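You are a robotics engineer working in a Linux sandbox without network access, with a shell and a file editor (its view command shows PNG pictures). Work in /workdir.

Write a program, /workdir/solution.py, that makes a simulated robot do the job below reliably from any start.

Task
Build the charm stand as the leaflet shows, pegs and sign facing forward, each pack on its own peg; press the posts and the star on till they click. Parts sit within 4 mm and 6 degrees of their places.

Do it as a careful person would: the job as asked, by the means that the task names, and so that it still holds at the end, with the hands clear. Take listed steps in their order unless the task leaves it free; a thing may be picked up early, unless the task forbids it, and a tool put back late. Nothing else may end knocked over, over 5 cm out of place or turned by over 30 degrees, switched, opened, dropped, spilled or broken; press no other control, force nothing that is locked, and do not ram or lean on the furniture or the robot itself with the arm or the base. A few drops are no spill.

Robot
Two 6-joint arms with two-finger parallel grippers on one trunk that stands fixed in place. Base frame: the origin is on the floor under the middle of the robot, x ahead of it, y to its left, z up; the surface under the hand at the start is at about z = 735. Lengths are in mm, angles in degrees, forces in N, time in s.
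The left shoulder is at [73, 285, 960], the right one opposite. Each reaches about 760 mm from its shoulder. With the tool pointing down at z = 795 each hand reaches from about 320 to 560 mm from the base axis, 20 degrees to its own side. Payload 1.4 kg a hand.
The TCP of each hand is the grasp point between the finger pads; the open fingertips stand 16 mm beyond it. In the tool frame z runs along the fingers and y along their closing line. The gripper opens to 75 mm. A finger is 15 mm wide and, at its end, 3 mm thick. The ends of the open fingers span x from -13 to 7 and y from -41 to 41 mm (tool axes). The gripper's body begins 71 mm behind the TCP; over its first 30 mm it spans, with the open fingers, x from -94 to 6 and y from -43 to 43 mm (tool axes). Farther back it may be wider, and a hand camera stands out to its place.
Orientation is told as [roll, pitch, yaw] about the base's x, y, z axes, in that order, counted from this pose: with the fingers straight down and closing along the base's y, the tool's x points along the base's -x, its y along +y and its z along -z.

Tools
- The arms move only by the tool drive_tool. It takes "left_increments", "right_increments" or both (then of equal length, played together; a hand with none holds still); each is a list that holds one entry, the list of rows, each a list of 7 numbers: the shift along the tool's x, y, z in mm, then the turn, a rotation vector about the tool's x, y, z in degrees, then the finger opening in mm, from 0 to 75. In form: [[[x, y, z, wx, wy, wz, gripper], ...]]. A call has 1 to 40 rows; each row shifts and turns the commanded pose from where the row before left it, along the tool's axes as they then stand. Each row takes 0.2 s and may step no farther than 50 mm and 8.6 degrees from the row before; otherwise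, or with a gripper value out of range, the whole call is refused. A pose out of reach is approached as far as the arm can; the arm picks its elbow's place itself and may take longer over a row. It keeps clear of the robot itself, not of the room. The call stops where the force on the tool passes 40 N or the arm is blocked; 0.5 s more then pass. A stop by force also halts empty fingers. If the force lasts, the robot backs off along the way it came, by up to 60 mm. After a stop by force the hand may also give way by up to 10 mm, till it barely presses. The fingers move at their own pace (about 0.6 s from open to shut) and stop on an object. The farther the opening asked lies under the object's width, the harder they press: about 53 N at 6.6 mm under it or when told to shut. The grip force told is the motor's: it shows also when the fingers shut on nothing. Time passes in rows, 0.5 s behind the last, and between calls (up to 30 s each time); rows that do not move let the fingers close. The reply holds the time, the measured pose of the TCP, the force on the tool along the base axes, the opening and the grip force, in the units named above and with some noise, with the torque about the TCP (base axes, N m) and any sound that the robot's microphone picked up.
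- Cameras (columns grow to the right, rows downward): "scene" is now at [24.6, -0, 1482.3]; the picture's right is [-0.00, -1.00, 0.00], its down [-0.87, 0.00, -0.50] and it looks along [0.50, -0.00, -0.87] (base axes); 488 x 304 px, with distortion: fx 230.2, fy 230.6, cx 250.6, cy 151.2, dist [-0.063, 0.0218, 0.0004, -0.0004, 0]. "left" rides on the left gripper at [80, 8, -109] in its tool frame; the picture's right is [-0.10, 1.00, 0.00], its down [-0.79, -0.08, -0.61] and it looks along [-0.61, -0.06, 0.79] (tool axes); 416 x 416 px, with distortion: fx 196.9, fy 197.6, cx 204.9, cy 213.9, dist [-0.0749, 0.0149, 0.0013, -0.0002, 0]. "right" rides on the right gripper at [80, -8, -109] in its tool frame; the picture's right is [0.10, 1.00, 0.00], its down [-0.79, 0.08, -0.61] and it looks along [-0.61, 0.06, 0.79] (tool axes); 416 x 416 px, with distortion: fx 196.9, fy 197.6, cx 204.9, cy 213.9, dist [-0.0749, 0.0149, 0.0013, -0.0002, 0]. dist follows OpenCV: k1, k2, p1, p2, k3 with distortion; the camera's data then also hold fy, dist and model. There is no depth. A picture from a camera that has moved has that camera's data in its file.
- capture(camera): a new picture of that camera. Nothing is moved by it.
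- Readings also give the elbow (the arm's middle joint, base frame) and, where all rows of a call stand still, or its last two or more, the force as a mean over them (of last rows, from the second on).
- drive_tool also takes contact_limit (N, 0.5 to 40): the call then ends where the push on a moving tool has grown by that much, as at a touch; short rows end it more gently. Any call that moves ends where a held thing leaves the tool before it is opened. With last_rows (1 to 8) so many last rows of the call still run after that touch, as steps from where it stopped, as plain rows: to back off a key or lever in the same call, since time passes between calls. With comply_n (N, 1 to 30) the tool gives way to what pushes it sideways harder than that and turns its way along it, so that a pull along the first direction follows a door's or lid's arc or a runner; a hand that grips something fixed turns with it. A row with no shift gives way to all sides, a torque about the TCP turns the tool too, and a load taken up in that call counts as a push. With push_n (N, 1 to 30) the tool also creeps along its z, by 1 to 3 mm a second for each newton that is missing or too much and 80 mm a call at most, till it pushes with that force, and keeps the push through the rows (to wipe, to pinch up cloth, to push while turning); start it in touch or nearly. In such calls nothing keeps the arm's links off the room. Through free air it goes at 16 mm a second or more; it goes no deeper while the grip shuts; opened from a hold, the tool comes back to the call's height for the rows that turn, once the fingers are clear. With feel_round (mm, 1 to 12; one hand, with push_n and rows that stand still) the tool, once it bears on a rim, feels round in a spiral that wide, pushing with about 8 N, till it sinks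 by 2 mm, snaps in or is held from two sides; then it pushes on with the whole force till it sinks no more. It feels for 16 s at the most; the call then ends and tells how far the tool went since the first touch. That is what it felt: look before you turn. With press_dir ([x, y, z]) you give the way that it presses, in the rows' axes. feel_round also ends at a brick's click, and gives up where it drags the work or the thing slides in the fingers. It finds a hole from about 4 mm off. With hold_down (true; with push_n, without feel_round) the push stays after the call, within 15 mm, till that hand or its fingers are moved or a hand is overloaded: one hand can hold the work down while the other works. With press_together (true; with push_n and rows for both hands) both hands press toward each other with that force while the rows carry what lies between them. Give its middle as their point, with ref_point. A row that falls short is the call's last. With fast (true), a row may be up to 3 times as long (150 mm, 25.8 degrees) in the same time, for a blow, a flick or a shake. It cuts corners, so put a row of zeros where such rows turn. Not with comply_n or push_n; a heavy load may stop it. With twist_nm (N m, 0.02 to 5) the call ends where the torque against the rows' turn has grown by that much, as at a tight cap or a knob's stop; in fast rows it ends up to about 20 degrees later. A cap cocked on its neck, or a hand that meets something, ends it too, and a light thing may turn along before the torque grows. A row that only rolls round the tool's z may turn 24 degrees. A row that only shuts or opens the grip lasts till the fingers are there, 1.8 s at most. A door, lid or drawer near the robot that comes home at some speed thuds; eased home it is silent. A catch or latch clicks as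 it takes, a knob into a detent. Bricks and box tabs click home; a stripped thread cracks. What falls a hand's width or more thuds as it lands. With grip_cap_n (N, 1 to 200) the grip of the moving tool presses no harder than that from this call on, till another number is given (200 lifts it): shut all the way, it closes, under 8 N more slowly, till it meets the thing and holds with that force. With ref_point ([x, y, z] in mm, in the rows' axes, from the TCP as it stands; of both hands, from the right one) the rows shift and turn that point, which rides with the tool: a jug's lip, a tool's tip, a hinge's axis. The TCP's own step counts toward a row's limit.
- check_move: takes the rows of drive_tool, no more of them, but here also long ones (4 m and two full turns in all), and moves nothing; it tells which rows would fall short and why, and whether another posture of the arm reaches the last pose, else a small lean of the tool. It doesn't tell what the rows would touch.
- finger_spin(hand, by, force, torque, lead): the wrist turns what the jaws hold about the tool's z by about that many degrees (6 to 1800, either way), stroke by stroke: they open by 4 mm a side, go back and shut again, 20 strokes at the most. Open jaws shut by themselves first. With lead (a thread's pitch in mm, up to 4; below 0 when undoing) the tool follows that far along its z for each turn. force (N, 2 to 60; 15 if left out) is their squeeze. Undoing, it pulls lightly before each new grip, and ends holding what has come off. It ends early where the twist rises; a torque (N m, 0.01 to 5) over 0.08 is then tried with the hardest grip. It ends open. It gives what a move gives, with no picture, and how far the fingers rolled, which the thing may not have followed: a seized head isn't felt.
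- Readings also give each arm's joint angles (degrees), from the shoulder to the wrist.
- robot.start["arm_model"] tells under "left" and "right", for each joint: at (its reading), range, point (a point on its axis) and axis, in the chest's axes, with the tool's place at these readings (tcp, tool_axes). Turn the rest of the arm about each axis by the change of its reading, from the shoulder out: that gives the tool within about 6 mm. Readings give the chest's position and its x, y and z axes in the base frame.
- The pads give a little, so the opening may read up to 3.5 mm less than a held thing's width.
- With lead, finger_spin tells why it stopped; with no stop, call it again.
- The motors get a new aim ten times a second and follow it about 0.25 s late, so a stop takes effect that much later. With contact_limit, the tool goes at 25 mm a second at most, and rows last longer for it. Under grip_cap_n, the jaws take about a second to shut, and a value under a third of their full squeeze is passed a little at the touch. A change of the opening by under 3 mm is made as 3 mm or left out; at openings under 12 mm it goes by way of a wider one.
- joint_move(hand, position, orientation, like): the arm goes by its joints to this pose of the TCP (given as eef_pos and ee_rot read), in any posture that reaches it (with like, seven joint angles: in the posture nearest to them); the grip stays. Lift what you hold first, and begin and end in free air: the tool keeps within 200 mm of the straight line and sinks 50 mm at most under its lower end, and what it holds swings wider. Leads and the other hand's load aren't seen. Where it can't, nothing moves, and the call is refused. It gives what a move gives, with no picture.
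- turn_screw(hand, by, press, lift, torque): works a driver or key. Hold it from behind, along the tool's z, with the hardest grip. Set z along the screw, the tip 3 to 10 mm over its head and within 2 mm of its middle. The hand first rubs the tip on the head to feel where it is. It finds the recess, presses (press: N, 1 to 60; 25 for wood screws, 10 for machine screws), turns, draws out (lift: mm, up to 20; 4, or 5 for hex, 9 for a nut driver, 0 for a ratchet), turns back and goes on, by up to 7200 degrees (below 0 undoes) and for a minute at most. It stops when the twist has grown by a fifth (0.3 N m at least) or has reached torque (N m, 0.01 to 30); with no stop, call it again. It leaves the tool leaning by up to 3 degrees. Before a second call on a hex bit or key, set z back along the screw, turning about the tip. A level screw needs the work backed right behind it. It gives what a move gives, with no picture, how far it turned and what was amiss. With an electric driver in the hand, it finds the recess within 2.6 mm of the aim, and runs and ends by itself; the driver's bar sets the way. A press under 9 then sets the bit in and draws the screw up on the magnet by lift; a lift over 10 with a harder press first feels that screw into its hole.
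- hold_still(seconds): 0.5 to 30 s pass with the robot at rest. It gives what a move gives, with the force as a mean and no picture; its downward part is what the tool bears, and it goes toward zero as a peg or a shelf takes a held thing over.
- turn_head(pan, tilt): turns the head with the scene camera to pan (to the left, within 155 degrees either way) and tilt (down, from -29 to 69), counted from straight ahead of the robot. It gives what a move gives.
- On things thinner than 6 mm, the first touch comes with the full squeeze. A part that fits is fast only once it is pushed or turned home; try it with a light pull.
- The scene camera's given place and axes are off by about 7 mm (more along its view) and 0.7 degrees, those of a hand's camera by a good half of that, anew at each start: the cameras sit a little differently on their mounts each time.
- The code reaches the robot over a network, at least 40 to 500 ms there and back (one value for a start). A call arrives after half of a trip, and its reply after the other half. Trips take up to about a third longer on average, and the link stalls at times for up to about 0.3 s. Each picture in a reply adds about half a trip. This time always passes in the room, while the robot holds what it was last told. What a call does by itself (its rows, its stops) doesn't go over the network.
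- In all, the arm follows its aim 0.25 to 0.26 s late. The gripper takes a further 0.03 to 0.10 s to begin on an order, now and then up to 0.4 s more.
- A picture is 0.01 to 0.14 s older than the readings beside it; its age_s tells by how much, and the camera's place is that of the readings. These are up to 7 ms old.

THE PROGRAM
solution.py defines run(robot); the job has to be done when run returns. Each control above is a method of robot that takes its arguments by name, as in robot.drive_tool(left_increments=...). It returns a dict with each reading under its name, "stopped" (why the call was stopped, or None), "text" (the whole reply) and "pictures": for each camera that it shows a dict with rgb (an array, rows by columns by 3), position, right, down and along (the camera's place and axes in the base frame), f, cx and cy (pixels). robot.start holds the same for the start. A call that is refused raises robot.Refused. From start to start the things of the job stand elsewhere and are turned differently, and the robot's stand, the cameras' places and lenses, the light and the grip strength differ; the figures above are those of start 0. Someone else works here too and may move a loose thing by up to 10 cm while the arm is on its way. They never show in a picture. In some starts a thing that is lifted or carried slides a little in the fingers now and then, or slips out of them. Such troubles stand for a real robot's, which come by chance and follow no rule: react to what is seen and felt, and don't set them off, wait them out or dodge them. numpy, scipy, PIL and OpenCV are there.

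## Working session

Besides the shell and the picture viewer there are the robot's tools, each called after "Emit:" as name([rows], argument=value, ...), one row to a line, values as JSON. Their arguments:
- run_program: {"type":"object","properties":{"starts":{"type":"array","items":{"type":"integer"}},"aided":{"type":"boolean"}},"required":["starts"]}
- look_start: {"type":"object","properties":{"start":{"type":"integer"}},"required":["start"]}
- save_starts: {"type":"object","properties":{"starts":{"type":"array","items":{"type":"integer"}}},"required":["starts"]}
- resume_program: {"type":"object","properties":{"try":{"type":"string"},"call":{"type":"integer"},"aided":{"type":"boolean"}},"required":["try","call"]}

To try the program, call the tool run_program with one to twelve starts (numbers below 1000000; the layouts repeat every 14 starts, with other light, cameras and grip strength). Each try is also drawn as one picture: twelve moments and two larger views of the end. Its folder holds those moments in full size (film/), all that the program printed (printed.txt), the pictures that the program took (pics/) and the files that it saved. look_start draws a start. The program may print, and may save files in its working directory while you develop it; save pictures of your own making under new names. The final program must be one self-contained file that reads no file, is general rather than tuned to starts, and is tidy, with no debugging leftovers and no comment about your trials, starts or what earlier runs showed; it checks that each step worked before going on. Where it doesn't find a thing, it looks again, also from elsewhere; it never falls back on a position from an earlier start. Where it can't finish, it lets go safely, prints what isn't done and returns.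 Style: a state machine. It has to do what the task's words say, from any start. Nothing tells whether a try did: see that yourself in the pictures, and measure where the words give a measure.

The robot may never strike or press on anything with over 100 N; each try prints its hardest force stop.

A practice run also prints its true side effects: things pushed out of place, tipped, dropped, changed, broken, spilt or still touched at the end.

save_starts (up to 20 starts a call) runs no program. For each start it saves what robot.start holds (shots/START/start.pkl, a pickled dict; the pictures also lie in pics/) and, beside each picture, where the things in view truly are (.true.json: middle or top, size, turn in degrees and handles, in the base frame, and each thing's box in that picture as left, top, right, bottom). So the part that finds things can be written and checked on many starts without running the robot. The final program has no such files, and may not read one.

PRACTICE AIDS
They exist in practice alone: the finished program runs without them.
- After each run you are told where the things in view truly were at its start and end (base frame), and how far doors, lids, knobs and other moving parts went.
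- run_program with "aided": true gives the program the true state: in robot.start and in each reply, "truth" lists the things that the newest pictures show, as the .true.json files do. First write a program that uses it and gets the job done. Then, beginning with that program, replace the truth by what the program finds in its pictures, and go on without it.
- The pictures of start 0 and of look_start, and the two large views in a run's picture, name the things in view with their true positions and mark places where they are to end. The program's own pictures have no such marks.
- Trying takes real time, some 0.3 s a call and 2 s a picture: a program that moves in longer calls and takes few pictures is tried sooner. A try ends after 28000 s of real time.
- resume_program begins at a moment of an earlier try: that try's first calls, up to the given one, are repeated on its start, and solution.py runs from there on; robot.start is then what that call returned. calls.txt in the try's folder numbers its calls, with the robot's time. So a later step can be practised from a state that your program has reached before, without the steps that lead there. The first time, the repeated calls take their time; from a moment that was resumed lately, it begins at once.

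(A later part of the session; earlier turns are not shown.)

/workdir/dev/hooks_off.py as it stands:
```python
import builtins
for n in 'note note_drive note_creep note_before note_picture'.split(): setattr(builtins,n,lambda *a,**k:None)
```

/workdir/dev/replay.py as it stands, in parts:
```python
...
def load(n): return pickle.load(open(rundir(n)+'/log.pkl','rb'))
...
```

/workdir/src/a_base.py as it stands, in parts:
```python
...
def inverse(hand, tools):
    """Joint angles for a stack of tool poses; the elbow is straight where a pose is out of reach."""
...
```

```bash
cd /workdir; sed -n 451,900p src/f_job.py
```

```text
        """Moves that draw a part that no grip suits into the open: to the front of the stand, or round to its side."""
        stand = self.belief.where(self.foot)
        for part in {part for _, part in pairs}:
            x, y, z = place(inv(stand), self.belief.middle(part))
            toward = (-130, y / 2, z) if x < 50 and abs(y) < 150 else (30, np.copysign(270, y), z)
            plan = self.planner.tug(part, place(stand, toward))
            yield plan and (Move(part, None, *plan), 0)

    # -- states: finding things

    def begin(self):
        self.robot.turn_head(pan=0, tilt=55)
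        for hand, arm in self.arms.items():
            arm.follow(inverse(hand, line(arm.told, PARKED[hand], 40)))
            arm.jump(arm.command)
        picture = self.look('scene')
        for part in sorted(self.parts, key=lambda part: part.kind != 'leaflet'):  # its drawings look like parts
            self.seek(picture, part)
        note_picture(self, picture)  # dev
        return self.calibrate

    def calibrate(self):
        """Looks at the parts with each hand from several sides, which shows how the arms and cameras truly sit."""
        foot = self.belief.where(self.foot)[:3, 3] if self.foot.local is not None else SWEEP[0]
        for hand, side in SIDES.items():
            places = [self.belief.where(part)[:3, 3] for part in self.belief.known() if part.loose]
            middle = np.mean([at for at in places if side * (at[1] - foot[1]) > 0] or [foot], 0)
            for target, pitch, yaw in ((foot + 40 * side * Y, 20, -20 * side), ((foot + middle) / 2, 35, -40 * side),
                                       (middle, 15, -75 * side), (middle, 35, 10 * side)):
                if self.view(hand, target, pitch, yaw):
                    picture = self.look(hand, fingers=True)
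                    for part in self.missing():
                        self.seek(picture, part)
        return self.choose

    def search(self):
        """Looks for each missing part where the head seems to see it, where it was last, and all over the table."""
        belief, sought = self.belief, set()
        for hand in SIDES:
            self.park(hand)
        picture = self.look('scene', self.pushed())
        while part := next((part for part in self.missing() if part not in sought), None):
            sought.add(part)
            glimpse = belief.locate(part, [picture], belief.leads(picture, part, on_table, False))[0]
            likely = [np.minimum(place(at, part.body.centre), (np.inf, np.inf, TABLE + 60))
                      for at in (glimpse, part.last) if at is not None]
            places = [(target, 4) for target in likely] + [(target, 1) for target in SWEEP]
            if not any(self.inspect(part, target, patience) for target, patience in places):
                print(f'The {part} is not to be seen.')
                part.doubts += 1
                self.setbacks += 4
        return self.plan

    def choose(self):
        """Makes sure of what is built and of where the other parts are."""
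        self.move, self.escape, self.tries = None, None, 0
        if self.setbacks >= MOST_SETBACKS:
            return self.finish
        self.look('scene', self.pushed())
        if self.missing():
            return self.search
        return self.mend if self.unclicked() and self.mends[self.sounds.pops, len(self.built)] < 2 else self.plan

    def plan(self):
        """Picks the next move: a part to its seat if that can be done, else one that makes it possible."""
        index = self.step()
        self.moves += 1
        if self.foot.local is None or self.moves > MOST_MOVES:
            return self.finish
        if index == len(STEPS):
            return self.review
        for part in self.belief.known():
            if part.kind in ('pack', 'star') and part.loose and not part.fallen and self.belief.where(part)[0, 0] < 0:
                self.belief.turn_round(part)
        seats = [seat for seat in STEPS[index] if seat not in self.built]
        pairs = [(seat, part) for seat in (seats[:1] if seats[0].kind == 'post' else seats)
                 for part in self.belief.known() if part.loose and takes(seat, part)]
        urgent = [pair for pair in pairs if self.urgent(pair[1], index)]
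        others = [pair for pair in pairs if pair not in urgent]
        ways = itertools.product((urgent, others), (self.seatings, self.clearings, self.tugs))
        for some, moves in [(pairs, self.rescues), *ways]:
            options = list(filter(None, moves(some, index)))
            if options:
                self.move = min(options, key=lambda option: option[1])[0]
                note('move', self.move.part, self.move.seat, self.move.take, self.move.leave)  # dev
                return self.reach
        print(f'There seems to be no way to go on with the {describe(seats[0])}; looking again.')
        self.setbacks += 4
        for part in {part for _, part in pairs}:
            self.lose(part)
        return self.choose

    # -- states: one move

    def reach(self):
        """Brings the hand before the part, and looks twice on the way whether it still stands as planned."""
        part, _, take, _ = self.move
        if take.opening < self.arm.opening - 3:
            self.arm.set_fingers(take.opening)
        self.arm.asked, known = take.opening, len(self.belief.known())
        for short in (90, 0):
            self.go(take.hand, pose(take.back) @ self.belief.where(part) @ take.grip.tool, short)
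            self.look(take.hand, self.slid(part, 4, 8) | self.pushed())
            if len(self.belief.known()) < known:
                return self.choose
            distance, angle = apart(self.belief.where(part), take.at)
            if distance > 5 or angle > 6:
                return self.choose
        if not part.certain(part.fit):
            part.doubts += 1
            self.lose(part)
            raise Setback(f'the {part} does not lie as it seemed')
        return self.grasp if any(take.grip is grip for grip in GRIPS[part.kind]) else self.tug

    def tug(self):
        """Pinches a part as it lies, draws it out and puts it down again; it is then looked for anew."""
        part, _, take, leave = self.move
        self.shut_fingers()
        self.planner.failures.append((take.hand, self.arm.tool))
        self.belief.hand_over(part, take.hand)
        self.arm.shift(3 * Z)
        self.arm.shift((leave.at - take.at)[:3, 3] - 3 * Z)
        self.escape = pose(leave.back) @ self.arm.tool
        return self.abandon

    def shut_fingers(self):
        part, _, take, _ = self.move
        self.escape = self.arm.tool
        self.arm.approach(self.belief.where(part) @ take.grip.tool, np.zeros(3), -unit(take.back), 1.2, 1.5)
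        self.arm.set_fingers(0, PACK_SQUEEZE if part.kind == 'pack' else 200)
        note('closed', self.arm.opening)  # dev

    def grasp(self):
        part, _, take, _ = self.move
        belief, arm = self.belief, self.arm
        way = self.spot_of(part).way
        self.shut_fingers()
        if not take.grip.width - 4 < arm.opening < take.grip.width + 3:
            self.lose(part)
            raise Setback(f'the fingers missed the {part}')
        self.clicks_before = self.sounds.clicks
        belief.hand_over(part, take.hand)
        belief.loosen(part, doubt_along(take.grip.tool, (0.7, 2, 0.7), (2, 1, 2)))
        belief.tie(part, take.hand, inv(take.grip.tool), (50, 0.7, 50), (1.5, 50, 1.5), take.grip.tool)
        self.escape = pose(way) @ arm.tool
        arm.shift(way[2] * Z)
        if way[:2].any():
            arm.slide(self.escape)
        return self.carry

    def carry(self):
        """Takes the part to where its last straight way begins, and checks that the grip still suits the goal."""
        part, seat, take, leave = self.move
        for short in (100, 0):
            self.escape = None
            if not self.go(take.hand, self.tool_for(self.way(part.kind) if seat else LIFT), short) and short:
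                continue
            self.escape = self.arm.tool
            self.belief.loosen(part, self.slipped(0.4, 0.6, 0.4))
            self.look_at_work()
            for planned, true in ((leave.grip.tool, inv(part.local)), (leave.at, self.target())):
                distance, angle = apart(planned, true)
                if distance > 6 or angle > 4:
                    return self.rethink
        return self.set_down if seat is None else self.hang if part.kind == 'pack' else self.fit_on

    def rethink(self):
        """Plans anew for the held part, with the grip as it truly is."""
        part, seat, take, _ = self.move
        take = take._replace(grip=take.grip._replace(tool=inv(part.local)))
        self.moves += 1
        leave = None
        if seat and self.moves < MOST_MOVES:
            spot = self.spot_for(seat, part)
            options = (self.planner.access(take.hand, part, take.grip, spot._replace(at=at))
                       for at in alike(part, spot.at))
            leave = min(filter(None, options), key=lambda access: access.cost, default=None)
        if leave is None:
            option = self.moves < MOST_MOVES + 3 and self.relay(part, last_step(part), take)
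            if not option:
                return self.abandon
            seat, leave = None, option[0].leave
        self.move = Move(part, seat, take, leave)
        note('rethink', part, seat, leave)  # dev
        return self.carry

    def line_up(self, offset, way):
        """Brings the held part along `way` to its goal, shifted by `offset`, till a picture agrees."""
        part = self.move.part
        points, within = JOINTS[part.kind].points, JOINTS[part.kind].within
        for attempt in range(5):
            self.arm.approach(self.tool_for(offset), place(part.local, points), way, 0.6 * within, 1.0 + within / 3)
            self.look_at_work()
            miss = self.misfit() - offset
            aside = np.linalg.norm(miss - np.outer(miss @ way, way), axis=1).max()
            note('line_up', miss.ravel(), twist_between(self.target(), self.belief.where(part))[3:] / DEG)  # dev
            if aside < within * (1 + attempt / 4) and apart(self.target(), self.belief.where(part))[1] < 3:
                return
        raise Setback(f'the {part} does not line up')

    def lower(self, height, load, stride):
        """Lowers the held part till it is that high over its goal or the arm bears that load; returns its height."""
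        part = self.move.part
        middle = JOINTS[part.kind].points.mean(0)
        floor = place(self.target(), middle)[2]
        return self.arm.sink(place(part.local, middle), floor + height, load, stride) - floor

    def fit_on(self):
        """Starts a post, a rail, the sign or the star on what it fits; from a rim it lifts and tries a little aside."""
        part, arm = self.move.part, self.arm
        depth = JOINTS[part.kind].depth
        for peck in range(MOST_PECKS):
            if self.undermined():
                raise Setback('something on the stand has come loose')
            if peck == (part.kind != 'star'):
                self.call_helper()
            self.line_up(turns_about(Z, [137.5 * peck])[0] @ X * 0.45 * max(peck - 1, 0) ** 0.5 + (depth + 3) * Z, -Z)
            self.free = arm.bearing
            over = self.lower(depth - 4, self.free + 3 + peck / 5, 5)
            self.belief.loosen(self.foot, self.slid(self.foot, 0.7, 0.2)[self.foot])
            self.belief.loosen(part, self.slipped(0.3, 0.6, 0.2))
            note('peck', peck, over - depth, arm.bearing - self.free, self.misfit().ravel())  # dev
            if over + GIVE * max(arm.bearing - self.free, 0) < depth - 3:
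                return self.press_on if part.kind in SNAPPED else self.slide_on
            arm.step((depth + 8 - over) * Z)
        raise Setback(f'the {part} does not go on')

    def slide_on(self):
        """Lowers a rail or the sign along the tenons, once a picture shows that both its ends are on them."""
        part = self.move.part
        depth = JOINTS[part.kind].depth
        self.look_at_work()
        if self.misfit()[:, 2].max() > depth - 2:
            self.lower(depth - 7, self.free + 3, 3)
            self.look_at_work()
        note('started', self.misfit().ravel())  # dev
        if self.misfit()[:, 2].max() > depth - 2:
            raise Setback(f'one end of the {part} does not go on')
        self.lower(1, self.free + 4.5, 5)
        note('slid', self.misfit().ravel(), self.arm.bearing - self.free)  # dev
        return self.let_go

    def press_on(self):
        """Lowers a post or the star onto its catch and presses till it clicks, unless the grip is too flat."""
        part, snaps = self.move.part, self.sounds.snaps
        self.lower(2, self.free + 5, 4)
        self.lower(-3, self.free + 4, 1.5)
        if self.sounds.snaps == snaps and self.arm.tool[2, 2] < -0.55:
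            self.arm.press(part.local[:3, 3], self.free)
        return self.let_go

    def hang(self):
        """Threads a pack onto its peg and lowers it."""
        part, seat, _, _ = self.move
        arm, depth = self.arm, JOINTS['pack'].depth
        peg = self.belief.where(self.built[Seat('rail', 'white', seat.tier, 0)])[:3, 0]
        self.line_up(PACK_LIFT * Z - (depth + 5) * peg, peg)
        arm.shift((depth - 7) * peg, 2)
        self.belief.loosen(self.foot, self.slid(self.foot, 1.5, 0.5)[self.foot])
        self.look_at_work()
        note('threaded', self.misfit().ravel())  # dev
        if self.misfit()[0] @ peg < -depth + 5:
            raise Setback(f'the {part} is not on its peg')
        arm.approach(self.tool_for(2 * Z), place(part.local, JOINTS['pack'].points), peg, 1.3, 2.5, 1.0, 6)
        note('hung', self.misfit().ravel())  # dev
        return self.let_go

    def set_down(self):
        part, arm = self.move.part, self.arm
        arm.approach(self.tool_for(4 * Z), place(part.local, JOINTS[part.kind].points), -Z, 2.0, 1.2)
        self.lower(-0.5, arm.bearing + 4, 2)
        return self.let_go

    def let_go(self):
        part, seat, take, leave = self.move
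        belief, arm = self.belief, self.arm
        at, goal = belief.where(part), seat and self.goal(seat)
        arm.set_fingers(leave.opening)
        belief.let_wander(take.hand, 0.7)
        if seat:
            belief.put(part, self.foot, inv(belief.where(self.foot)) @ goal, JOINTS[part.kind].play + spread(0.5, 0.3))
            belief.loosen(self.foot, self.slid(self.foot, 2, 0.7)[self.foot])
            for other in self.built.values():
                if other.kind in ('rail', 'pack') and other.seat.tier == seat.tier - (part.kind == 'post'):
                    belief.loosen(other, JOINTS[other.kind].play / 2)
        else:
            at = level(part.body, at, leave.at)
            belief.put(part, None, at, level_doubt(part, at, 2, 3))
            self.within_reach.add(part)
        self.escape = pose(leave.back) @ arm.tool
        arm.slide(self.escape, 2)
        return self.check

    def check(self):
        """Looks whether the part sits where it was let go, and again from elsewhere if it doesn't seem to."""
        part, seat, take, _ = self.move
        self.escape = None
        if seat is None:
            self.look(take.hand, self.slid(part, 5, 8))
            return self.choose
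        if self.clicked():
            self.belief.tie(part, self.foot, seat_on_foot(seat), *SNAPPED[part.kind])
            part.seat = seat
            self.look(take.hand, self.pushed())
            return self.choose
        self.look(take.hand, {part: JOINTS[part.kind].slack} | self.pushed())
        if not (part.plain(part.fit) and self.sits(part, seat, 2.8)):
            doubt = JOINTS[part.kind].slack if part.plain(part.fit) else spread(4, 5)
            for hand in (other_hand(take.hand), take.hand):
                if self.view(hand, self.belief.middle(part), 35, -45 * SIDES[hand], 240):
                    self.look(hand, {part: doubt} | self.pushed())
                    break
        if not part.plain(part.fit):
            self.lose(part)
        elif self.sits(part, seat):
            part.seat = seat
        self.setbacks += not part.seat
        return self.choose

    def sits(self, part, seat, within=3.7):
        points = np.r_[JOINTS[part.kind].points, [part.body.centre]]
        miss = np.linalg.norm(place(part.local, points) - place(seat_on_foot(seat), points), axis=1).max()
        note('sits', part, miss, part.local[:3, 3] - seat_on_foot(seat)[:3, 3], twist_between(seat_on_foot(seat), part.local)[3:] / DEG)  # dev
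        return miss < within and apart(part.local, seat_on_foot(seat))[1] < 5.5

    # -- states: troubles and the end

    def recover(self):
        """Backs out after a setback, and goes on with what is in the hand or looks over the table."""
        self.setbacks += 1
        if self.move is None:
            return self.choose
        (part, _, take, leave), arm = self.move, self.arm
        escape, self.escape = self.escape, None
        self.tries += 1
        if part.carrier == take.hand and self.clicked():
            return self.let_go
        if part.carrier == take.hand and arm.opening < max(take.grip.width - 4.5, 1):
            part.fallen = True
            self.lose(part)
        holding = part.carrier == take.hand
        self.planner.failures.append((take.hand, (leave if holding else take).at @ take.grip.tool))
        if not holding and arm.asked < take.grip.width:
            arm.set_fingers(take.opening)
        if escape is not None:
            arm.slide(escape)
        if not holding:
            return self.check if part.carrier is self.foot and not part.seat else self.choose
        if self.tries > 4:
            return self.abandon
        if self.tries > 2 or self.setbacks >= MOST_SETBACKS or self.undermined():
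            self.move = Move(part, None, take, leave)
        self.look('scene', self.pushed())
        self.find_in_hand()
        return self.rethink

    def mend(self):
        """Presses with the shut fingers on the star and on top of each column of posts, till all have clicked."""
        self.mends[self.sounds.pops, len(self.built)] += 1
        tops = {}
        for seat in sorted(self.built, key=SEATS.index):
            for y in {'post': [seat.y], 'sign': [STUD_APART, -STUD_APART], 'star': [0]}.get(seat.kind, []):
                tops[y] = place(seat_on_foot(seat), (0, y - seat.y, TOPS[seat.kind]))
        for top in reversed(tops.values()):
            if self.unclicked():
                self.press_at(top)
        return self.choose

    def press_at(self, top):
        found = self.planner.poke(place(self.belief.where(self.foot), top))
        if found is None:
            return
        hand, turn = found
        arm, tips = self.arms[hand], FINGERTIPS

        def tool(over):
            return pose(place(self.belief.where(self.foot), top) + over * Z) @ turn @ pose(-tips)

        self.go(hand, tool(30))
        arm.set_fingers(0)
        self.look(hand, self.pushed())
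        arm.approach(tool(7), tips, -Z, 1.0, 2.0)
        free = arm.bearing
        if arm.sink(tips, place(tool(-4), tips)[2], free + 4, 1.5) > place(tool(-3), tips)[2]:
            arm.press(tips, free)
        arm.shift(30 * Z)
        for part in self.built.values():
            self.belief.loosen(part, JOINTS[part.kind].play + spread((0.3, 0.3, 1.5), 0.4))
        self.look(hand, self.pushed())

    def abandon(self):
        """Lowers what the hand holds, where it is, till it touches, and lets go."""
        part, arm = self.move.part, self.arm
        start, free = arm.tool, arm.bearing
        for _ in range(50):
            lowest = place(self.belief.where(part), part.body.rims)[:, 2].min() - TABLE
            if arm.bearing > free + 7 or min(lowest, self.planner.headroom(arm.hand, arm.tool) - 3) < 1:
                break
            arm.shift(-np.clip(lowest / 3, 2, 6) * Z)
        self.lose(part)
        arm.set_fingers(max(arm.opening + 12, self.move.leave.opening))
        arm.slide(start)
        if self.escape is not None:
            arm.slide(self.escape)
        return self.choose

    def review(self):
        """Looks at the finished stand from the front; a part that is off its seat is put on again."""
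        middle = place(self.belief.where(self.foot), (0, 0, 110))
        for hand, side in SIDES.items():
            if self.view(hand, middle, 35, -25 * side, 300):
                slack = {part: JOINTS[part.kind].slack for part in self.built.values() if part.kind != 'post'}
                self.look(hand, slack | self.pushed())
                break
        for seat, part in self.built.items():
            if not self.sits(part, seat) and part.kind == 'pack':
                part.seat = None
        return self.finish if len(self.built) == len(SEATS) else self.choose

    def finish(self):
        self.move = None
        for hand in SIDES:
            self.park(hand)

    def run(self):
        state = self.begin
        while state and self.setbacks < MOST_SETBACKS + 5:
            try:
                note('STATE', state.__name__)  # dev
                state = state()
            except (Setback, self.robot.Refused) as setback:
                print(f'Setback: {setback}.')
                note('SETBACK', setback)  # dev
                state = self.recover
        left = [describe(seat) for seat in SEATS if seat not in self.built or not self.sits(self.built[seat], seat)]
        print('Not done: ' + ', '.join(left) + '.' if left else 'The stand is built.')


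def run(robot):
    robot = start_notes(robot)  # dev
    try:  # dev
        Job(robot).run()
    finally:  # dev
        end_notes()  # dev
```

```bash
cd /workdir; (timeout 570 python3 tmp/t4.py "range(0,7)" > tmp/t4a.txt 2>&1 &) ; ls runs | tail -22; cat dev/show.sh; grep -n "SETBACK" runs/036_start*/*.txt | cut -c1-200 | head -40
```

```text
033_start95
033_start97
035_start103
035_start104
035_start106
035_start107
035_start108
035_start110
035_start111
035_start113
036_start112
036_start114
036_start115
036_start116
036_start119
036_start123
036_start126
036_start128
036_start129
036_start130
036_start133
036_start137
#!/bin/bash
# dev/show.sh RUN START from to [pattern]
awk -v a=${3:-0} -v b=${4:-99999} '$1>=a && $1<=b' runs/$(printf %03d $1)_start$2/out.txt | grep -E "${5:-move|SETBACK|LOST|rethink|reply|REFUSED|FORCED|seek|peck|real|Error}" | grep -v -E "'snap'}|reply ..stops so|STATE rethink" | sed -E 's/ open[0-9]* back\[[^]]*\]//g; s/\[ +/[/g; s/  +/ /g; s/\. / /g; s/\.\]/]/g; s/^([0-9]+) [0-9]+ /\1 /; s/the commanded pose is now the measured one//; s/pitch/p/g; s/yaw/y/g; s/right/R/g; s/left/L/g' | cut -c1-${W:-150}
runs/036_start114/out.txt:162:143 234 SETBACK the fingers missed the rail
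runs/036_start115/out.txt:179:158 269 SETBACK the right arm was stopped: stopped in row 5 (right hand): the held thing left the tool; the commanded pose is now the measured one
runs/036_start115/out.txt:204:180 394 SETBACK the left arm was stopped: stopped in row 8 (left hand): the held thing left the tool; the commanded pose is now the measured one
runs/036_start115/out.txt:670:599 1109 SETBACK the left arm was stopped: stopped in row 15 (left hand): the arm was blocked (arm near the other arm); the commanded pose is now the measured one
runs/036_start115/out.txt:780:692 1274 SETBACK the left arm was stopped: a pose was out of its reach
runs/036_start116/out.txt:464:382 790 SETBACK the left arm was stopped: stopped in row 6 (left hand): the held thing left the tool; the commanded pose is now the measured one
runs/036_start116/out.txt:609:502 1056 SETBACK the pink pack does not lie as it seemed
runs/036_start116/out.txt:633:521 1122 SETBACK the pink pack does not show in the hand
runs/036_start116/out.txt:645:530 1137 SETBACK the pink pack does not show in the hand
runs/036_start116/out.txt:657:539 1151 SETBACK the pink pack does not show in the hand
runs/036_start116/out.txt:669:548 1165 SETBACK the pink pack does not show in the hand
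runs/036_start116/out.txt:681:557 1179 SETBACK the pink pack does not show in the hand
runs/036_start126/out.txt:700:567 1132 SETBACK the left arm was stopped: stopped in row 6 (left hand): the held thing left the tool; the commanded pose is now the measured one
runs/036_start128/out.txt:142:117 216 SETBACK the left hand meets something
runs/036_start128/out.txt:163:130 236 SETBACK the left hand meets something
runs/036_start128/out.txt:181:147 260 SETBACK the left hand meets something
runs/036_start130/out.txt:517:451 697 SETBACK the left arm was stopped: a pose was out of its reach
runs/036_start130/out.txt:519:453 699 SETBACK the left arm was stopped: a pose was out of its reach
runs/036_start130/out.txt:768:687 1046 SETBACK the star does not line up
```

```bash
cd /workdir; W=230 dev/show.sh 36 130 425 462 "." | cut -c1-230 | tail -50
```

```text
426 run -1.91 [1.7 -1.2 0 1 -1.2 0 ] [-0.4 -1.5 -0.2] 4.40
428 run 2.24 [-0.6 1.4 0 -0.8 1.4 0 ] [-0.1 -0.9 -0.1] -0.10
430 run -1.88 [1.5 -1.3 0 0.8 -1.3 0 ] [-0.5 -1.5 -0.2] 3.70
432 run 2.78 [-1.1 1 0 -1.5 1 0 ] [-0.1 -0.9 -0.1] 0.10
434 run -2.99 [-0.1 -0.3 0 -0.7 -0.3 0 ] [-0.3 -1.3 -0.2] 0.60
436 run 0.19 [0.6 0 0 0.2 0 0 ] [-0.3 -1.3 -0.1] 0.40
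437 jump rail [-0 -0.3 0.5] [-0.7 -0.2 -0.1] 0.79 0.82
437 pic L *foot:83/100/42 *rail:81/93/69
437 line_up [-0.8 -0.3 -0.2 -0.9 -0.3 1.3] [-0.4 1.2 -0 ]
437 run 0.53 [0.8 0.3 0 0.9 0.3 0 ] [0.4 -1.2 0 ] 0.40
439 run 1.00 [-0.2 0.3 0 -0.2 0.2 0 ] [0.4 -1 -0 ] 0.60
440 pic L *foot:84/100/43 *rail:82/92/69
440 line_up [-0.3 -0.7 0.1 -0.2 -0.7 1.9] [-0.4 1 0 ]
440 sink 8.01 [464 -4.7] -3.00
441 sink 1.20 [464.1 -4.4] -3.10
442 sink -1.22 [464.2 -4.1] -2.90
442 peck 0 -5.22 0.10 [-0.1 -0.1 22.2 -0.1 -0.1 23.3]
442 STATE slide_on
443 pic L *foot:85/100/42 *rail:81/91/69
443 started [-0.3 0.1 21.8 0 0.1 22.8]
443 sink 21.29 [464 -3.9] -4.40
444 sink 15.50 [463.9 -3.9] -3.90
445 sink 9.86 [463.9 -4.2] -4.40
446 sink 4.50 [463.8 -3.9] -4.40
447 sink 1.53 [464.1 -3.4] -5.00
448 sink 0.56 [464.3 -3.6] -3.20
449 sink 0.24 [464 -4.1] -3.00
449 slid [-0.3 -0.2 0.8 0 -0.2 1.7] 1.50
449 STATE let_go
451 SETBACK the L arm was stopped: a pose was out of its reach
451 STATE recover
453 SETBACK the L arm was stopped: a pose was out of its reach
453 STATE recover
453 STATE check
454 pic L *foot:87/99/61 *rail:82/96/92
454 sits rail 0.63 [0.2 -0.1 0.4] [0.1 -1.5 -0 ]
454 sits rail 0.63 [0.2 -0.1 0.4] [0.1 -1.5 -0 ]
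454 STATE choose
455 pic scene *foot:80/100/94
455 STATE plan
455 move green pack pack1@-66 <R w40 at[341 -319 758] p45 y37 c0.3> <R w40 at[428 -69 873] p45 y0 c0.3>
455 STATE reach
459 pic R *foot:73/98/69 *gree:93/99/100
461 pic R *foot:72/95/29 blue:86/0/44! *gree:92/100/100
461 STATE grasp
461 run 44.42 [3.1 0.8 0 ] [-0.2 -0.6 0.6] 1.60
462 run 7.21 [-1.3 -1.3 0 ] [-0.1 -0.2 -0.2] 0.80
```

```bash
cd /workdir; W=230 dev/show.sh 36 115 680 697 "." | cut -c1-230 | tail -30; echo; W=230 dev/show.sh 36 115 594 603 "." | cut -c1-230 | tail -20
```

```text
681 run -1.31 [0 -1.9 -0.3] [-0.1 0.1 0.3] -0.40
683 run -0.79 [-0 -0.8 0.2] [-0.3 0.3 0.3] 0.30
683 hung [0.8 0.8 1.9]
683 STATE let_go
685 STATE check
686 pic R *foot:82/99/67 *purp:83/92/98
686 sits purple pack 2.04 [-0.2 -0.5 -1.9] [-0.3 0.8 0.2]
686 sits purple pack 2.04 [-0.2 -0.5 -1.9] [-0.3 0.8 0.2]
686 STATE choose
687 pic scene *foot:86/100/24 blue:86/0/37!
687 STATE plan
687 move sign sign1@0 <L w20 at[592 218 758] p37 y-83 c1.7> <L w20 at[442 6 936] p37 y-89 c3.1>
687 STATE reach
691 pic L *foot:84/100/60 *sign:91/99/69 blue:59/1/32!
692 SETBACK the L arm was stopped: a pose was out of its reach
692 STATE recover
692 STATE choose
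693 pic scene *foot:80/100/80
693 STATE plan
693 move sign sign1@0 <L w20 at[592 218 758] p37 y-83 c3.2> <L w20 at[443 6 936] p37 y-89 c3.1>
693 STATE reach
694 pic L *foot:81/99/52 *sign:96/93/67
695 SLOWJUMP 5.50 time: 1280.0
697 pic L *foot:84/100/43 *sign:95/86/81
697 STATE grasp
697 run 42.47 [1.5 -4.9 3.8] [-0.8 -0.4 0.5] -1.70

594 slid [0.4 0.8 1.8 -0.6 0.8 1.2] 2.10
594 STATE let_go
596 STATE check
597 pic L *foot:81/99/15 *rail:94/100/61
597 sits rail 0.98 [0.5 -0.5 0.3] [-0.2 -0.9 -0.2]
597 sits rail 0.98 [0.5 -0.5 0.3] [-0.2 -0.9 -0.2]
597 STATE choose
598 pic scene *foot:81/100/95
598 STATE plan
598 move pink pack pack1@66 <L w40 at[322 -288 758] p52 y-27 c0.8> <L w40 at[407 66 872] p52 y0 c0.8>
598 STATE reach
599 reply {'stopped': 'stopped in row 15 (L hand): the arm was blocked (arm near the other arm); '}
599 SETBACK the L arm was stopped: stopped in row 15 (L hand): the arm was blocked (arm near the other arm); 
599 STATE recover
599 STATE choose
600 pic scene *foot:86/50/11
600 STATE plan
600 move pink pack pack1@66 <R w40 at[323 -288 759] p37 y-27 c1.5> <R w40 at[407 66 874] p37 y0 c0.9>
600 STATE reach
603 pic R *foot:93/100/2 *pink:85/95/100
```

```bash
cd /workdir; ls runs/036_start130 | head; sed -n '449,456p' runs/036_start130/calls.txt | cut -c1-700; cat dev/notes_hook.py
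```

```text
calls.txt
film
film.png
log.pkl
out.txt
pics
printed.txt
solution.py
449 694.4 s joint_move
450 695.6 s drive_tool
451 697.4 s drive_tool
452 698.2 s joint_move
453 699.4 s drive_tool
454 699.5 s capture
455 700.7 s capture
456 703.9 s joint_move


# ---- dev hooks
import sys as _sys, time as _time, pickle as _pickle, traceback as _tb
_N = {'calls': 0, 'log': [], 'out': None, 't0': 0, 'time': 0, 'truth': None}
np.set_printoptions(precision=1, suppress=True, linewidth=200)


class _Robot:
    def __init__(s, r):
        s._r = r; s.start = r.start; s.Refused = r.Refused

    def __getattr__(s, k):
        f = getattr(s._r, k)
        def g(**kw):
            if _N['calls'] > 1250 or _time.process_time() - _N['c0'] > 900: raise RuntimeError('too long')
            t = _N['time']; o = f(**kw); _N['calls'] += 1; _N['asked'] = (k, kw)
            if k == 'joint_move' and o['time'] - t > 2.5 + _time.process_time() - _N.get('cpu', 0): note('SLOWJUMP', o['time'] - t, o['text'][:200])
            _N['cpu'] = _time.process_time(); _N['time'] = o.get('time', _N['time']); _N['truth'] = o.get('truth'); _N['last'] = o
            return o
        return g


def _fmt(a):
    if type(a).__name__ == 'Access':
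        t = a.at @ a.grip.tool
        r = Rotation.from_matrix(t[:3, :3] @ FINGERS_DOWN[:3, :3].T).as_euler('xyz', degrees=True)
        return '<%s w%g at%s pitch%d yaw%d open%d back%s c%.1f>' % (a.hand, a.grip.width, t[:3, 3].round(), -r[1], r[2], a.opening, a.back.round(), a.cost)
    if isinstance(a, np.ndarray) and a.shape == (4, 4):
        return '%s/%.0f' % (a[:3, 3], yaw_of(a))
    if isinstance(a, (float, np.floating)):
        return '%.2f' % a
    if type(a) is tuple:
        return '(' + ' '.join(map(_fmt, a)) + ')'
    if type(a).__name__ == 'Seat':
        return '%s%d@%d' % (a.kind, a.tier, a.y)
    return str(a)


def note(*a):
    if _N['out']:
        print('%d %.0f' % (_N['calls'], _N['time']), *map(_fmt, a), file=_N['out'], flush=True)


def start_notes(robot):
    _N.update(calls=0, log=[], out=open('out.txt', 'w'), t0=_time.time(), c0=_time.process_time())
    return _Robot(robot)


def end_notes():
    note('real', _time.time() - _N['t0'], 'cpu', _time.process_time() - _N['c0'])
    if _sys.exc_info()[0]: note(_tb.format_exc())
    _pickle.dump(_N['log'], open('log.pkl', 'wb'))


def note_drive(arm, reply):
    if not _N['out']: return
    extra = {k: v for k, v in reply.items() if not k.startswith(('left', 'right', 'chest', 'head')) and k not in ('text', 'time', 'truth', 'pictures', 'arm_model') and not k.startswith(('stopped ', 'stops so')) and v}
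    if extra: note('   reply', extra)
    _N['log'].append(dict(kind='drive', call=_N['calls'], hand=arm.hand, command=getattr(arm, 'command', None), joints=arm.joints, asked=_N.get('asked'), reply={k: v for k, v in reply.items() if k not in ('truth', 'pictures')}))


def _snap(job):
    b = job.belief
    return dict(state=b.state.copy(), cov=b.covariance.copy(), joints=dict(b.joints), opening=dict(b.opening), mats=dict(b.mats),
                parts=[(p.kind, p.colour, b.parts.index(p.carrier) if isinstance(p.carrier, Part) else p.carrier, p.local, p.misses, p.seat and tuple(p.seat)) for p in b.parts])


def note_before(job, picture, jumps):
    _N['before'] = _snap(job); _N['jumps'] = {job.parts.index(p): j for p, j in jumps.items()}


def note_picture(job, picture):
    b = job.belief; after = _snap(job); after['cov'] = None
    data = dict(_N['last']['pictures'][picture.camera]); data['rgb'] = cv2.imencode('.png', data['rgb'])[1]
    _N['log'].append(dict(kind='pic', call=_N['calls'], camera=picture.camera, data=data, before=_N['before'], jumps=_N['jumps'], after=after, truth=_N['truth'],
                          fits=[p.fit and (p.fit.edges, p.fit.colour, p.fit.share) for p in b.parts]))
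    note('  pic', picture.camera, ' '.join('%s%s:%d/%d/%d' % ('*' * (job.parts.index(p) in _N['jumps']), str(p)[:4].strip(), p.fit.edges * 100, p.fit.colour * 100, p.fit.share * 100) + '!' * (not convincing(p.fit))
                                          for p in b.known() if p.fit and (job.parts.index(p) in _N['jumps'] or p.kind == 'foot' or not convincing(p.fit) and p.fit.share > .3)))
```

```bash
cd /workdir; cat > tmp/v1.py <<'E'
import sys,pickle,numpy as np
sys.path.insert(0,'src')
np.set_printoptions(precision=1,suppress=True,linewidth=200)
from a_base import *
run,a,b=sys.argv[1],int(sys.argv[2]),int(sys.argv[3])
log=pickle.load(open(f'runs/{run}/log.pkl','rb'))
for e in log:
    if e['kind']=='drive' and a<=e['call']<=b:
        print(e['call'],e['hand'],e['asked'][0],'joints',e['joints'],'cmd',inverse(e['hand'],e['command'])[0])
        t=e['reply']['text']
        print('    ',[l for l in t.split('\n') if 'reach' in l or 'stopped' in l or 'block' in l])
        if e['asked'][0]=='drive_tool' and len(sys.argv)>4: print(np.array(e['asked'][1][e['hand']+'_increments'][0]))
E
python3 tmp/v1.py 036_start130 449 453 v; python3 tmp/v1.py 036_start115 690 695;  python3 tmp/v1.py 036_start115 596 603
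```

```text
449 left joint_move joints [ 29.5  49.9  46.5  78.2  68.6 -58.6] cmd [ 29.4  49.6  46.9  77.4  68.4 -58.8]
     []
450 left drive_tool joints [ 29.5  49.9  46.7  77.9  68.6 -58.6] cmd [ 29.4  49.6  46.9  77.4  68.4 -58.8]
     []
[[ 0.  0.  0.  0.  0.  0. 42.]
 [ 0.  0.  0.  0.  0.  0. 42.]]
451 left drive_tool joints [ 28.2  51.4  34.9  88.   68.6 -59.7] cmd [ 27.8  53.6  27.   93.8  68.2 -60.5]
     ['left hand out of reach, approached as far as the arm can: row 6 (row 6: joint 4 at its end (1 is at the shoulder); short by 8.0 mm and 0.0 degrees)']
[[ -0.4  -0.4  -4.4   0.   -0.   -0.   42. ]
 [ -0.9  -0.8  -8.6   0.   -0.   -0.   42. ]
 [ -1.1  -1.1 -11.4  -0.   -0.   -0.   42. ]
 [ -0.9  -0.9  -9.5   0.   -0.   -0.   42. ]
 [ -0.8  -0.7  -7.8   0.   -0.   -0.   42. ]
 [ -0.6  -0.6  -6.4  -0.   -0.   -0.   42. ]
 [ -0.4  -0.4  -3.7  -0.   -0.   -0.   42. ]
 [ -0.1  -0.3  -1.8   0.    0.    0.   42. ]
 [  0.    0.    0.    0.    0.    0.   42. ]
 [  0.    0.    0.    0.    0.    0.   42. ]]
452 left joint_move joints [ 28.2  51.4  35.   88.   68.6 -59.7] cmd [ 28.2  51.5  34.8  88.   68.6 -59.7]
     []
453 left drive_tool joints [ 28.1  50.9  35.5  87.8  68.6 -59.7] cmd [ 27.8  53.9  26.9  94.2  68.4 -60.3]
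     ['left hand out of reach, approached as far as the arm can: row 3 (row 3: joint 4 at its end (1 is at the shoulder); short by 6.0 mm and 1.0 degrees)']
[[-0.2 -0.5 -1.8  0.1  0.   0.  42. ]
 [-0.3 -1.  -3.5  0.2  0.   0.  42. ]
 [-0.3 -1.3 -4.3  0.2  0.   0.  42. ]
 [-0.2 -0.8 -2.6  0.1  0.   0.  42. ]
 [-0.1 -0.4 -1.3  0.1  0.   0.  42. ]
 [ 0.   0.   0.   0.   0.   0.  42. ]]
690 left drive_tool joints [ -1.4  57.3  41.4  78.3  53.9 -86.8] cmd [ -1.7  53.8  49.9  72.7  52.  -86.6]
     []
692 left drive_tool joints [ -1.1  74.9  18.6  82.2  53.8 -86.9] cmd [ -1.   76.4  26.5  72.8  52.1 -85.7]
     ["left hand out of reach, approached as far as the arm can: row 3 (row 3: the arm can't take that pose from this posture; short by 9.0 mm and 0.0 degrees)"]
695 left joint_move joints [ -1.1  76.1  15.8  83.6  53.9 -86.9] cmd [ -1.1  75.   18.5  82.3  53.8 -86.9]
     []
596 left drive_tool joints [ 33.7  44.   47.   68.8  64.4 -54.1] cmd [ 33.7  43.2  47.7  68.8  64.1 -54.7]
     []
599 left drive_tool joints [ 71.9  43.6  38.5  34.1  82.6 -10.5] cmd [ 68.6  58.1  43.6  34.3 112.3  21.6]
     ['left hand out of reach, approached as far as the arm can: row 14 (row 14: the arm would meet the other arm; short by 18.0 mm and 2.0 degrees)', 'stopped in row 15 (left hand): the arm was blocked (arm near the other arm); the commanded pose is now the measured one']
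601 left drive_tool joints [-36.7   6.5  97.5  75.   90.7 -39.4] cmd [-38.2   4.3 102.4  73.2  90.1 -40.6]
     []
602 right drive_tool joints [  0.7  -8.5 137.3  27.7 108.1  19.7] cmd [  0.7  -8.2 136.8  27.8 109.1  20.5]
     []
```

```bash
cd /workdir; cat dev/calib.py; W=200 dev/show.sh 36 128 0 125 "pic|move|SETB|run" | cut -c1-170 | tail -70
```

```text
"""dev/calib.py RUN:START from to : arm parameters and errors of the belief against the truth"""
import sys;sys.path[:0]=['/workdir/dev','/workdir/tmp']
from replay import *
import vis0
np.set_printoptions(precision=1,suppress=True,linewidth=220,sign=' ')
a,b=int(sys.argv[2]),int(sys.argv[3]);cam=sys.argv[4] if len(sys.argv)>4 else None
for e in load(sys.argv[1]):
    if e['kind']!='pic' or not a<=e['call']<=b or cam and e['camera']!=cam: continue
    B=restore({**e['after'],'cov':e['before']['cov']});h=e['camera']
    tr=e['truth'];tr=tr['things'] if isinstance(tr,dict) else tr
    T=vis0.truth_objs(tr) if tr else []
    errs=[]
    for p,f in zip(B.parts,e['fits']):
        if p.local is None or not f or p.kind=='leaflet': continue
        c=[np.array(B.where(p)[:3,3]-M[:3,3]) for k,M,n in T if k==p.kind and (k!='pack' or p.colour in n)]
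        if c: errs.append((min(c,key=np.linalg.norm),f[0]))
    E=np.array([x[0] for x in errs]) if errs else np.zeros((1,3))
    s='' if h=='scene' else 'off%s flex%s base%s mount%s'%(B[h,'offset'],B[h,'flex'][[3,4]],np.r_[B[h,'base'][:3],B[h,'base'][3:5]/DEG],np.r_[B[h,'mount'][:3],B[h,'mount'][3:]/DEG])
    print(e['call'],h[0],'n%d e%.0f'%(len(errs),100*np.mean([x[1] for x in errs] or [0])),np.median(E,0).round(),s.replace('  ',' '))
6 pic scene 
6 pic scene foot:91/100/100
8 pic L foot:90/100/99 red:68/29/40!
10 pic L foot:91/100/94
12 pic L foot:83/100/64 gree:56/1/81! post:51/17/82!
14 pic L foot:91/100/39
17 pic R foot:94/100/99
19 pic R foot:91/100/93
21 pic R foot:81/99/74
23 pic R foot:94/100/50
24 pic scene *foot:89/100/100
24 move post post0@112 <R w22 at[501 -118 779] p37 y-1 c0.4> <R w22 at[452 98 797] p37 y89 c1.4>
27 pic R *foot:95/100/53 *post:91/100/91
29 pic R *foot:92/100/36 *post:84/100/90
29 run 55.22 [0.3 -0.1 0.2] [-0.5 -0.3 0.1] 1.90
30 run 6.95 [1.7 0.3 0.9] [0.5 -0.4 -0 ] 1.30
32 run -0.06 [0.2 1 0.1] [0.7 -0.5 0.1] 0.60
36 pic R *foot:93/100/34 *post:90/100/75
38 pic R *foot:91/99/17 *post:88/100/75
38 run 15.00 [0.9 4.1 0 ] [0.8 -0.1 0.6] 0.50
39 run 8.08 [-0 -0.2 0 ] [-0.1 -0 0.1] -0.10
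40 run 0.92 [0.2 0.1 0 ] [-0.1 -0.3 -0.2] 0.80
41 pic R *foot:91/99/16 *post:88/100/75
41 run 0.83 [0.9 -0.6 0 ] [-0.3 -0.2 -0.2] 0.80
43 run 0.93 [-0.6 -1.5 0 ] [-0.5 -0.1 -0.2] -0.10
45 run -2.34 [1.5 1 0 ] [-0.3 -0.4 -0.2] 0.40
47 run 1.54 [-0.3 -0.6 0 ] [-0.5 -0.1 -0.2] -0.80
49 run 0.70 [-0.2 0 0 ] [-0.4 -0.2 -0.2] 1.60
50 pic R *foot:92/99/16 *post:90/100/75
50 run 0.83 [0.8 -0.6 0 ] [-0.5 -0.2 -0.4] 1.60
52 run 0.95 [-0.1 -0.7 0 ] [-0.6 -0.2 -0.4] 0.70
54 run -0.32 [0.5 -0.1 0 ] [-0.6 -0.2 -0.4] 0.50
55 pic R *foot:94/99/15 *post:90/100/75
71 pic R *foot:92/98/27
72 pic scene *foot:93/100/78
72 move post post0@-112 <R w22 at[436 -311 781] p22 y-86 c0.1> <R w22 at[451 -124 798] p22 y89 c0.2>
74 pic R *foot:92/100/9 *post:91/99/100
76 pic R *post:88/100/100
76 run 56.78 [0.8 0.1 -0 ] [-0.2 -0.3 -0.4] 0.60
77 run 7.87 [-1.4 -1.1 0.3] [-0 0.3 1 ] 1.20
79 run -0.38 [1.1 0.9 -0.2] [0 0.1 1.1] 0.20
83 pic R *foot:91/99/58 *post:84/100/77
85 pic R *foot:87/99/62 *post:82/100/78
85 run 16.44 [1 2 0] [0.4 -0.5 0.8] -0.40
86 run 8.64 [0 -0.7 0 ] [-0.2 0.2 0.2] -0.50
87 run 1.01 [0.1 0.6 0 ] [-0.1 0.3 0.1] 0.40
89 run 0.32 [0.6 0.1 0 ] [-0.2 0.3 0.1] 0.80
90 pic R *foot:81/100/60 *post:84/100/78
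105 pic R *foot:88/100/93
106 pic scene *foot:91/100/87
106 move rail rail0@0 <L w22 at[515 258 755] p29 y-92 c0.0> <L w22 at[451 -36 839] p29 y-90 c0.4>
110 pic L *foot:90/100/51 *rail:93/100/88 gree:53/13/61!
112 pic L *foot:75/100/61 *rail:92/100/67 red:73/28/100!
112 run 54.37 [0.2 -1.8 0.7] [-0.6 0.1 -0.2] 0.50
113 run 8.73 [0.4 -0.9 0.3] [0.1 0.2 0.7] 0.80
114 run 4.57 [0.5 0.5 -0.2] [0.2 -0.1 0.5] 9.70
115 run 3.57 [0.7 0.5 -0.2] [0.2 -0.5 0.1] 15.10
117 SETBACK the L hand meets something
119 pic scene *foot:88/100/100
119 move rail rail0@0 <L w22 at[363 268 755] p22 y-106 c0.6> <L w22 at[451 -37 839] p22 y-90 c0.5>
121 pic L *foot:89/99/44 *rail:91/100/73 yell:78/13/100!
122 pic scene *foot:88/100/100
122 move rail rail0@0 <L w22 at[360 261 755] p22 y-106 c0.4> <L w22 at[451 -36 839] p22 y-90 c0.4>
123 pic L *foot:90/99/44 *rail:87/100/73 yell:78/15/100! post:65/0/30!
125 pic L *foot:85/99/47 *rail:81/100/68
125 run 52.27 [0.6 0.2 -0.1] [0.3 -0.4 -0.6] -0.80
```

```bash
cd /workdir; python3 dev/calib.py 36:128 0 260 | cut -c1-200 | head -50
```

```text
6 s n0 e0 [ 0.  0.  0.] 
6 s n14 e75 [ -3. -15.   0.] 
8 l n13 e78 [ -3. -12.  -0.] off[ 0.1 -0.2 -1. -0.1 -1.9 2.2] flex[-0.1 -0. ] base[-4. -1.4 2. -0.2 0.2] mount[-1.2 0.5 -0.7 0. -0.1 -0. ]
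10 l n10 e73 [ -4. -10.  -0.] off[-0.3 -0.3 -0.3 -0.5 -2.5 1.9] flex[-0. -0.4] base[-6. -0.8 3.6 -0.2 -0.4] mount[-1.1 1.8 1.6 -0.1 -0.  0. ]
12 l n13 e72 [ -1. -10.  -0.] off[-0.5 -0.1 -0.3 -0.1 -3.1 1.8] flex[-0. -0.2] base[-1.9 -1.3 2.4 -0. -0.9] mount[-0.9 1.1 0.8 -0.2 0.  0.1]
14 l n4 e88 [-1. -8.  0.] off[-0.5 0.5 -0.5 -0.2 -3.3 1.6] flex[ 0.1 0.7] base[-5.7 -0.3 7.4 -0.1 -0.9] mount[ 0.5 -0.  4.8 -0.1 0.1 0.1]
17 r n12 e86 [ -6. -10.   0.] off[ 0.4 -0.3 -0.2 -2.  1.8 -1.2] flex[-0.1 0.2] base[-21.6 -1.7  0.6 -0.1 -0.5] mount[-0.8 -0.  2.4 -0.1 -0.1 -0. ]
19 r n13 e86 [ -5. -10.   0.] off[-0.2 -0.3 0.4 -3.1 1.5 -2.3] flex[-0.3 0.5] base[-20.2 -1.2  0.8 -0.2 -0. ] mount[ 1.  1.3 -2.1 -0. -0.1 -0.2]
21 r n14 e84 [-3. -9. -0.] off[-0. -0.3 0.4 -3.2 1.4 -2.5] flex[-0.2 0.5] base[-16.4 -1.8  1.5 -0.2 -0. ] mount[ 1.6 -0.4 -2.8 0.1 -0.1 -0.2]
23 r n12 e88 [-4. -8.  0.] off[ 0. -0.2 0.8 -3.6 1.5 -2.2] flex[-0.3 0.7] base[-16.5 -2.8  2.5 -0.  -0.6] mount[ 2.6 -1.2 -0.7 0.2 -0. -0.1]
24 s n10 e77 [-4. -8. -0.] 
27 r n12 e91 [-4. -9.  0.] off[-0. -0.  0.8 -3.6 1.5 -2.2] flex[-0.3 0.9] base[-17.1 -3.  2.8 -0.1 -0.6] mount[ 2.5 -1.1 -0.7 0.2 0. -0. ]
29 r n10 e88 [-4. -9.  0.] off[-0. -0.1 0.8 -3.5 1.4 -2.2] flex[-0.3 0.8] base[-17.2 -2.8  2.6 -0.1 -0.6] mount[ 2.4 -1.2 -0.7 0.2 0. -0. ]
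36 r n5 e88 [-4. -8.  0.] off[ 0. -0.1 0.8 -3.5 1.5 -2.1] flex[-0.2 1.2] base[-16.9 -3.1  2.7 -0.1 -0.8] mount[ 2.7 -1.4 -0.6 0.2 0.  0. ]
38 r n5 e89 [-3. -8.  0.] off[ 0.  0.  0.7 -3.5 1.5 -2.1] flex[-0.3 1.4] base[-16.9 -3.4  2.4 -0.1 -0.9] mount[ 2.8 -1. -0.8 0.2 0. -0. ]
41 r n5 e88 [-3. -8.  0.] off[ 0.1 0.1 0.7 -3.6 1.5 -2. ] flex[-0.3 1.4] base[-17.1 -3.6  2.7 -0.1 -0.9] mount[ 2.8 -1.1 -0.6 0.2 0. -0. ]
50 r n5 e88 [-3. -8.  0.] off[ 0.1 0.1 0.6 -3.6 1.5 -2. ] flex[-0.3 1.4] base[-17.2 -3.8  2.9 -0.1 -0.9] mount[ 2.9 -1.1 -0.5 0.2 0. -0.1]
55 r n5 e88 [-3. -8.  0.] off[ 0.1 0.2 0.6 -3.6 1.5 -2. ] flex[-0.3 1.4] base[-17.2 -3.9  2.9 -0.1 -0.9] mount[ 2.9 -1.1 -0.4 0.2 0. -0.1]
71 r n5 e88 [-3. -8.  0.] off[ 0.1 0.2 0.6 -3.6 1.5 -2. ] flex[-0.3 1.3] base[-17.3 -4.1  3.2 -0.1 -0.9] mount[ 2.9 -1.3 -0.3 0.2 0. -0.1]
72 s n6 e84 [-3. -8.  0.] 
74 r n10 e88 [-4. -8.  0.] off[ 0.2 0.1 0.8 -3.9 1.4 -1.9] flex[-0.2 1.3] base[-16.4 -4.2  5.3 -0.1 -1. ] mount[ 3.2 -2.9 -0.2 0.3 -0. -0.1]
76 r n9 e87 [-4. -9.  0.] off[ 0.2 0.1 0.9 -3.9 1.4 -1.9] flex[-0.2 1.3] base[-16.2 -4.2  5.1 -0.1 -1. ] mount[ 3.3 -2.9 -0.3 0.3 -0.1 -0.1]
83 r n11 e84 [-4. -9. -0.] off[ 0.2 0.  0.9 -4.  1.4 -1.9] flex[-0.2 1.3] base[-16.3 -4.3  5.6 -0.1 -1. ] mount[ 3.4 -3.4 -0.3 0.3 -0.1 -0.1]
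85 r n8 e87 [-3. -9. -0.] off[ 0.2 0.  0.9 -4.  1.4 -1.9] flex[-0.2 1.4] base[-16.3 -4.4  5.7 -0.1 -1. ] mount[ 3.4 -3.5 -0.4 0.3 -0.1 -0.1]
90 r n8 e81 [-4. -9. -0.] off[ 0.2 -0.  0.8 -3.9 1.4 -2. ] flex[-0.2 1.4] base[-16.5 -4.4  5.  -0.1 -0.9] mount[ 3.4 -3.3 -0.5 0.3 -0.1 -0. ]
105 r n9 e85 [-3. -8. -0.] off[ 0.2 -0.1 0.8 -3.8 1.4 -2. ] flex[-0.2 1.3] base[-16.6 -4.4  4.6 -0.1 -0.9] mount[ 3.3 -3.1 -0.5 0.3 -0.1 -0. ]
106 s n10 e78 [-4. -8. -0.] 
110 l n13 e77 [-4. -9. -0.] off[-0.7 0.4 0.5 -1. -3.4 1.7] flex[-0.  1.2] base[-5. -2.4 10.5 0.2 -1. ] mount[-0.1 -0.1 4.1 -0.2 0.1 0. ]
112 l n11 e70 [-3. -8. -0.] off[-0.7 0.3 0.4 -1. -3.5 1.7] flex[ 0.1 1.1] base[-5.5 -2.2 9.9 0.2 -0.9] mount[-0.2 0.2 4. -0.1 0.2 0.1]
119 s n15 e76 [-4. -9. -0.] 
121 l n8 e80 [-3. -8. -0.] off[-0.7 0.3 0.3 -0.9 -3.5 1.7] flex[ 0.1 1. ] base[-5.5 -2. 10.  0.3 -0.8] mount[-0.  0.1 3.8 -0.1 0.2 0.1]
122 s n15 e76 [-4. -9. -0.] 
123 l n8 e81 [-3. -8. -0.] off[-0.7 0.3 0.3 -0.9 -3.5 1.7] flex[ 0. 1.] base[-5.5 -2. 10.1 0.3 -0.7] mount[ 0. -0.  3.8 -0.2 0.2 0.1]
125 l n8 e77 [-4. -9.  0.] off[-0.7 0.3 -0.3 -0.3 -3.4 1.7] flex[ 0.2 0.7] base[-6.8 -1.8 6.1 0.3 -0.8] mount[ 0.5 0.7 3.4 -0.1 0.1 0. ]
132 s n15 e76 [-4. -9.  0.] 
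135 l n8 e79 [-3. -8.  0.] off[-0.7 0.3 -0.2 -0.5 -3.4 1.8] flex[ 0.2 0.7] base[-6.3 -1.6 7.1 0.3 -0.7] mount[ 0.2 0.5 3.3 -0.2 0.1 0. ]
137 l n9 e68 [-3. -9.  0.] off[-0.6 0.3 -0.1 -0.5 -3.4 1.8] flex[ 0.2 0.7] base[-6. -1.6 7.1 0.3 -0.9] mount[ 0.1 0.4 3.3 -0.1 0.1 0. ]
149 s n15 e76 [-4. -9.  0.] 
150 l n10 e64 [-3. -8.  0.] off[-0.6 0.3 -0.1 -0.5 -3.4 1.8] flex[ 0.2 0.7] base[-5.8 -1.5 7.2 0.2 -0.9] mount[ 0.  0.3 3.4 -0.1 0.1 0. ]
152 l n7 e47 [-3. -8.  0.] off[-0.6 0.3 -0.1 -0.5 -3.4 1.8] flex[ 0.2 0.8] base[-5.8 -1.4 7.  0.2 -0.9] mount[-0.  0.4 3.4 -0.1 0.1 0. ]
165 l n6 e76 [-3. -8.  0.] off[-0.6 0.2 0. -0.6 -3.3 1.7] flex[ 0.3 0.7] base[-5.3 -1.4 7.1 0.2 -1. ] mount[-0.5 0.4 3.4 -0.1 0.1 -0.1]
167 l n7 e79 [-3. -8.  0.] off[-0.6 0.2 0.1 -0.6 -3.3 1.7] flex[ 0.3 0.7] base[-5.1 -1.6 7.2 0.1 -0.9] mount[-0.6 0.4 3.3 -0.1 0.1 -0.1]
176 l n6 e82 [-3. -9.  0.] off[-0.7 0.2 0.2 -0.7 -3.3 1.7] flex[ 0.3 0.8] base[-4.8 -1.8 7.4 0.1 -1. ] mount[-0.6 0.3 3.3 -0.1 0.1 -0.1]
187 l n6 e82 [-3. -9.  0.] off[-0.7 0.2 0.2 -0.7 -3.2 1.6] flex[ 0.3 0.8] base[-4.8 -1.9 7.4 0.1 -0.9] mount[-0.6 0.3 3.2 -0.1 0.2 -0.1]
190 l n6 e83 [-3. -9.  0.] off[-0.7 0.2 0.3 -0.7 -3.2 1.6] flex[ 0.3 0.8] base[-4.7 -1.9 7.5 0.1 -0.9] mount[-0.6 0.3 3.2 -0.1 0.2 -0.1]
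194 l n6 e83 [-3. -9.  0.] off[-0.7 0.2 0.3 -0.7 -3.2 1.6] flex[ 0.3 0.9] base[-4.7 -1.9 7.5 0.1 -1. ] mount[-0.6 0.3 3.2 -0.1 0.2 -0.1]
203 l n8 e81 [-3. -8.  0.] off[-0.7 0.2 0.2 -0.6 -3.3 1.7] flex[ 0.3 0.8] base[-4.8 -1.8 7.3 0.1 -0.9] mount[-0.6 0.3 3.3 -0.1 0.2 -0.1]
204 s n15 e75 [-4. -8.  0.] 
207 r n4 e91 [-4. -9.  0.] off[ 0.1 0.  0.7 -3.8 1.5 -2. ] flex[-0.2 1.3] base[-17.  -3.3  4.6 -0.1 -1. ] mount[ 3.3 -3.1 -0.5 0.3 -0.1 -0. ]
209 r n4 e89 [-4. -9.  0.] off[ 0.1 0.1 0.7 -3.8 1.4 -2. ] flex[-0.2 1.3] base[-17.1 -3.2  4.6 -0.1 -1. ] mount[ 3.3 -3.1 -0.5 0.3 -0.1 -0. ]
```

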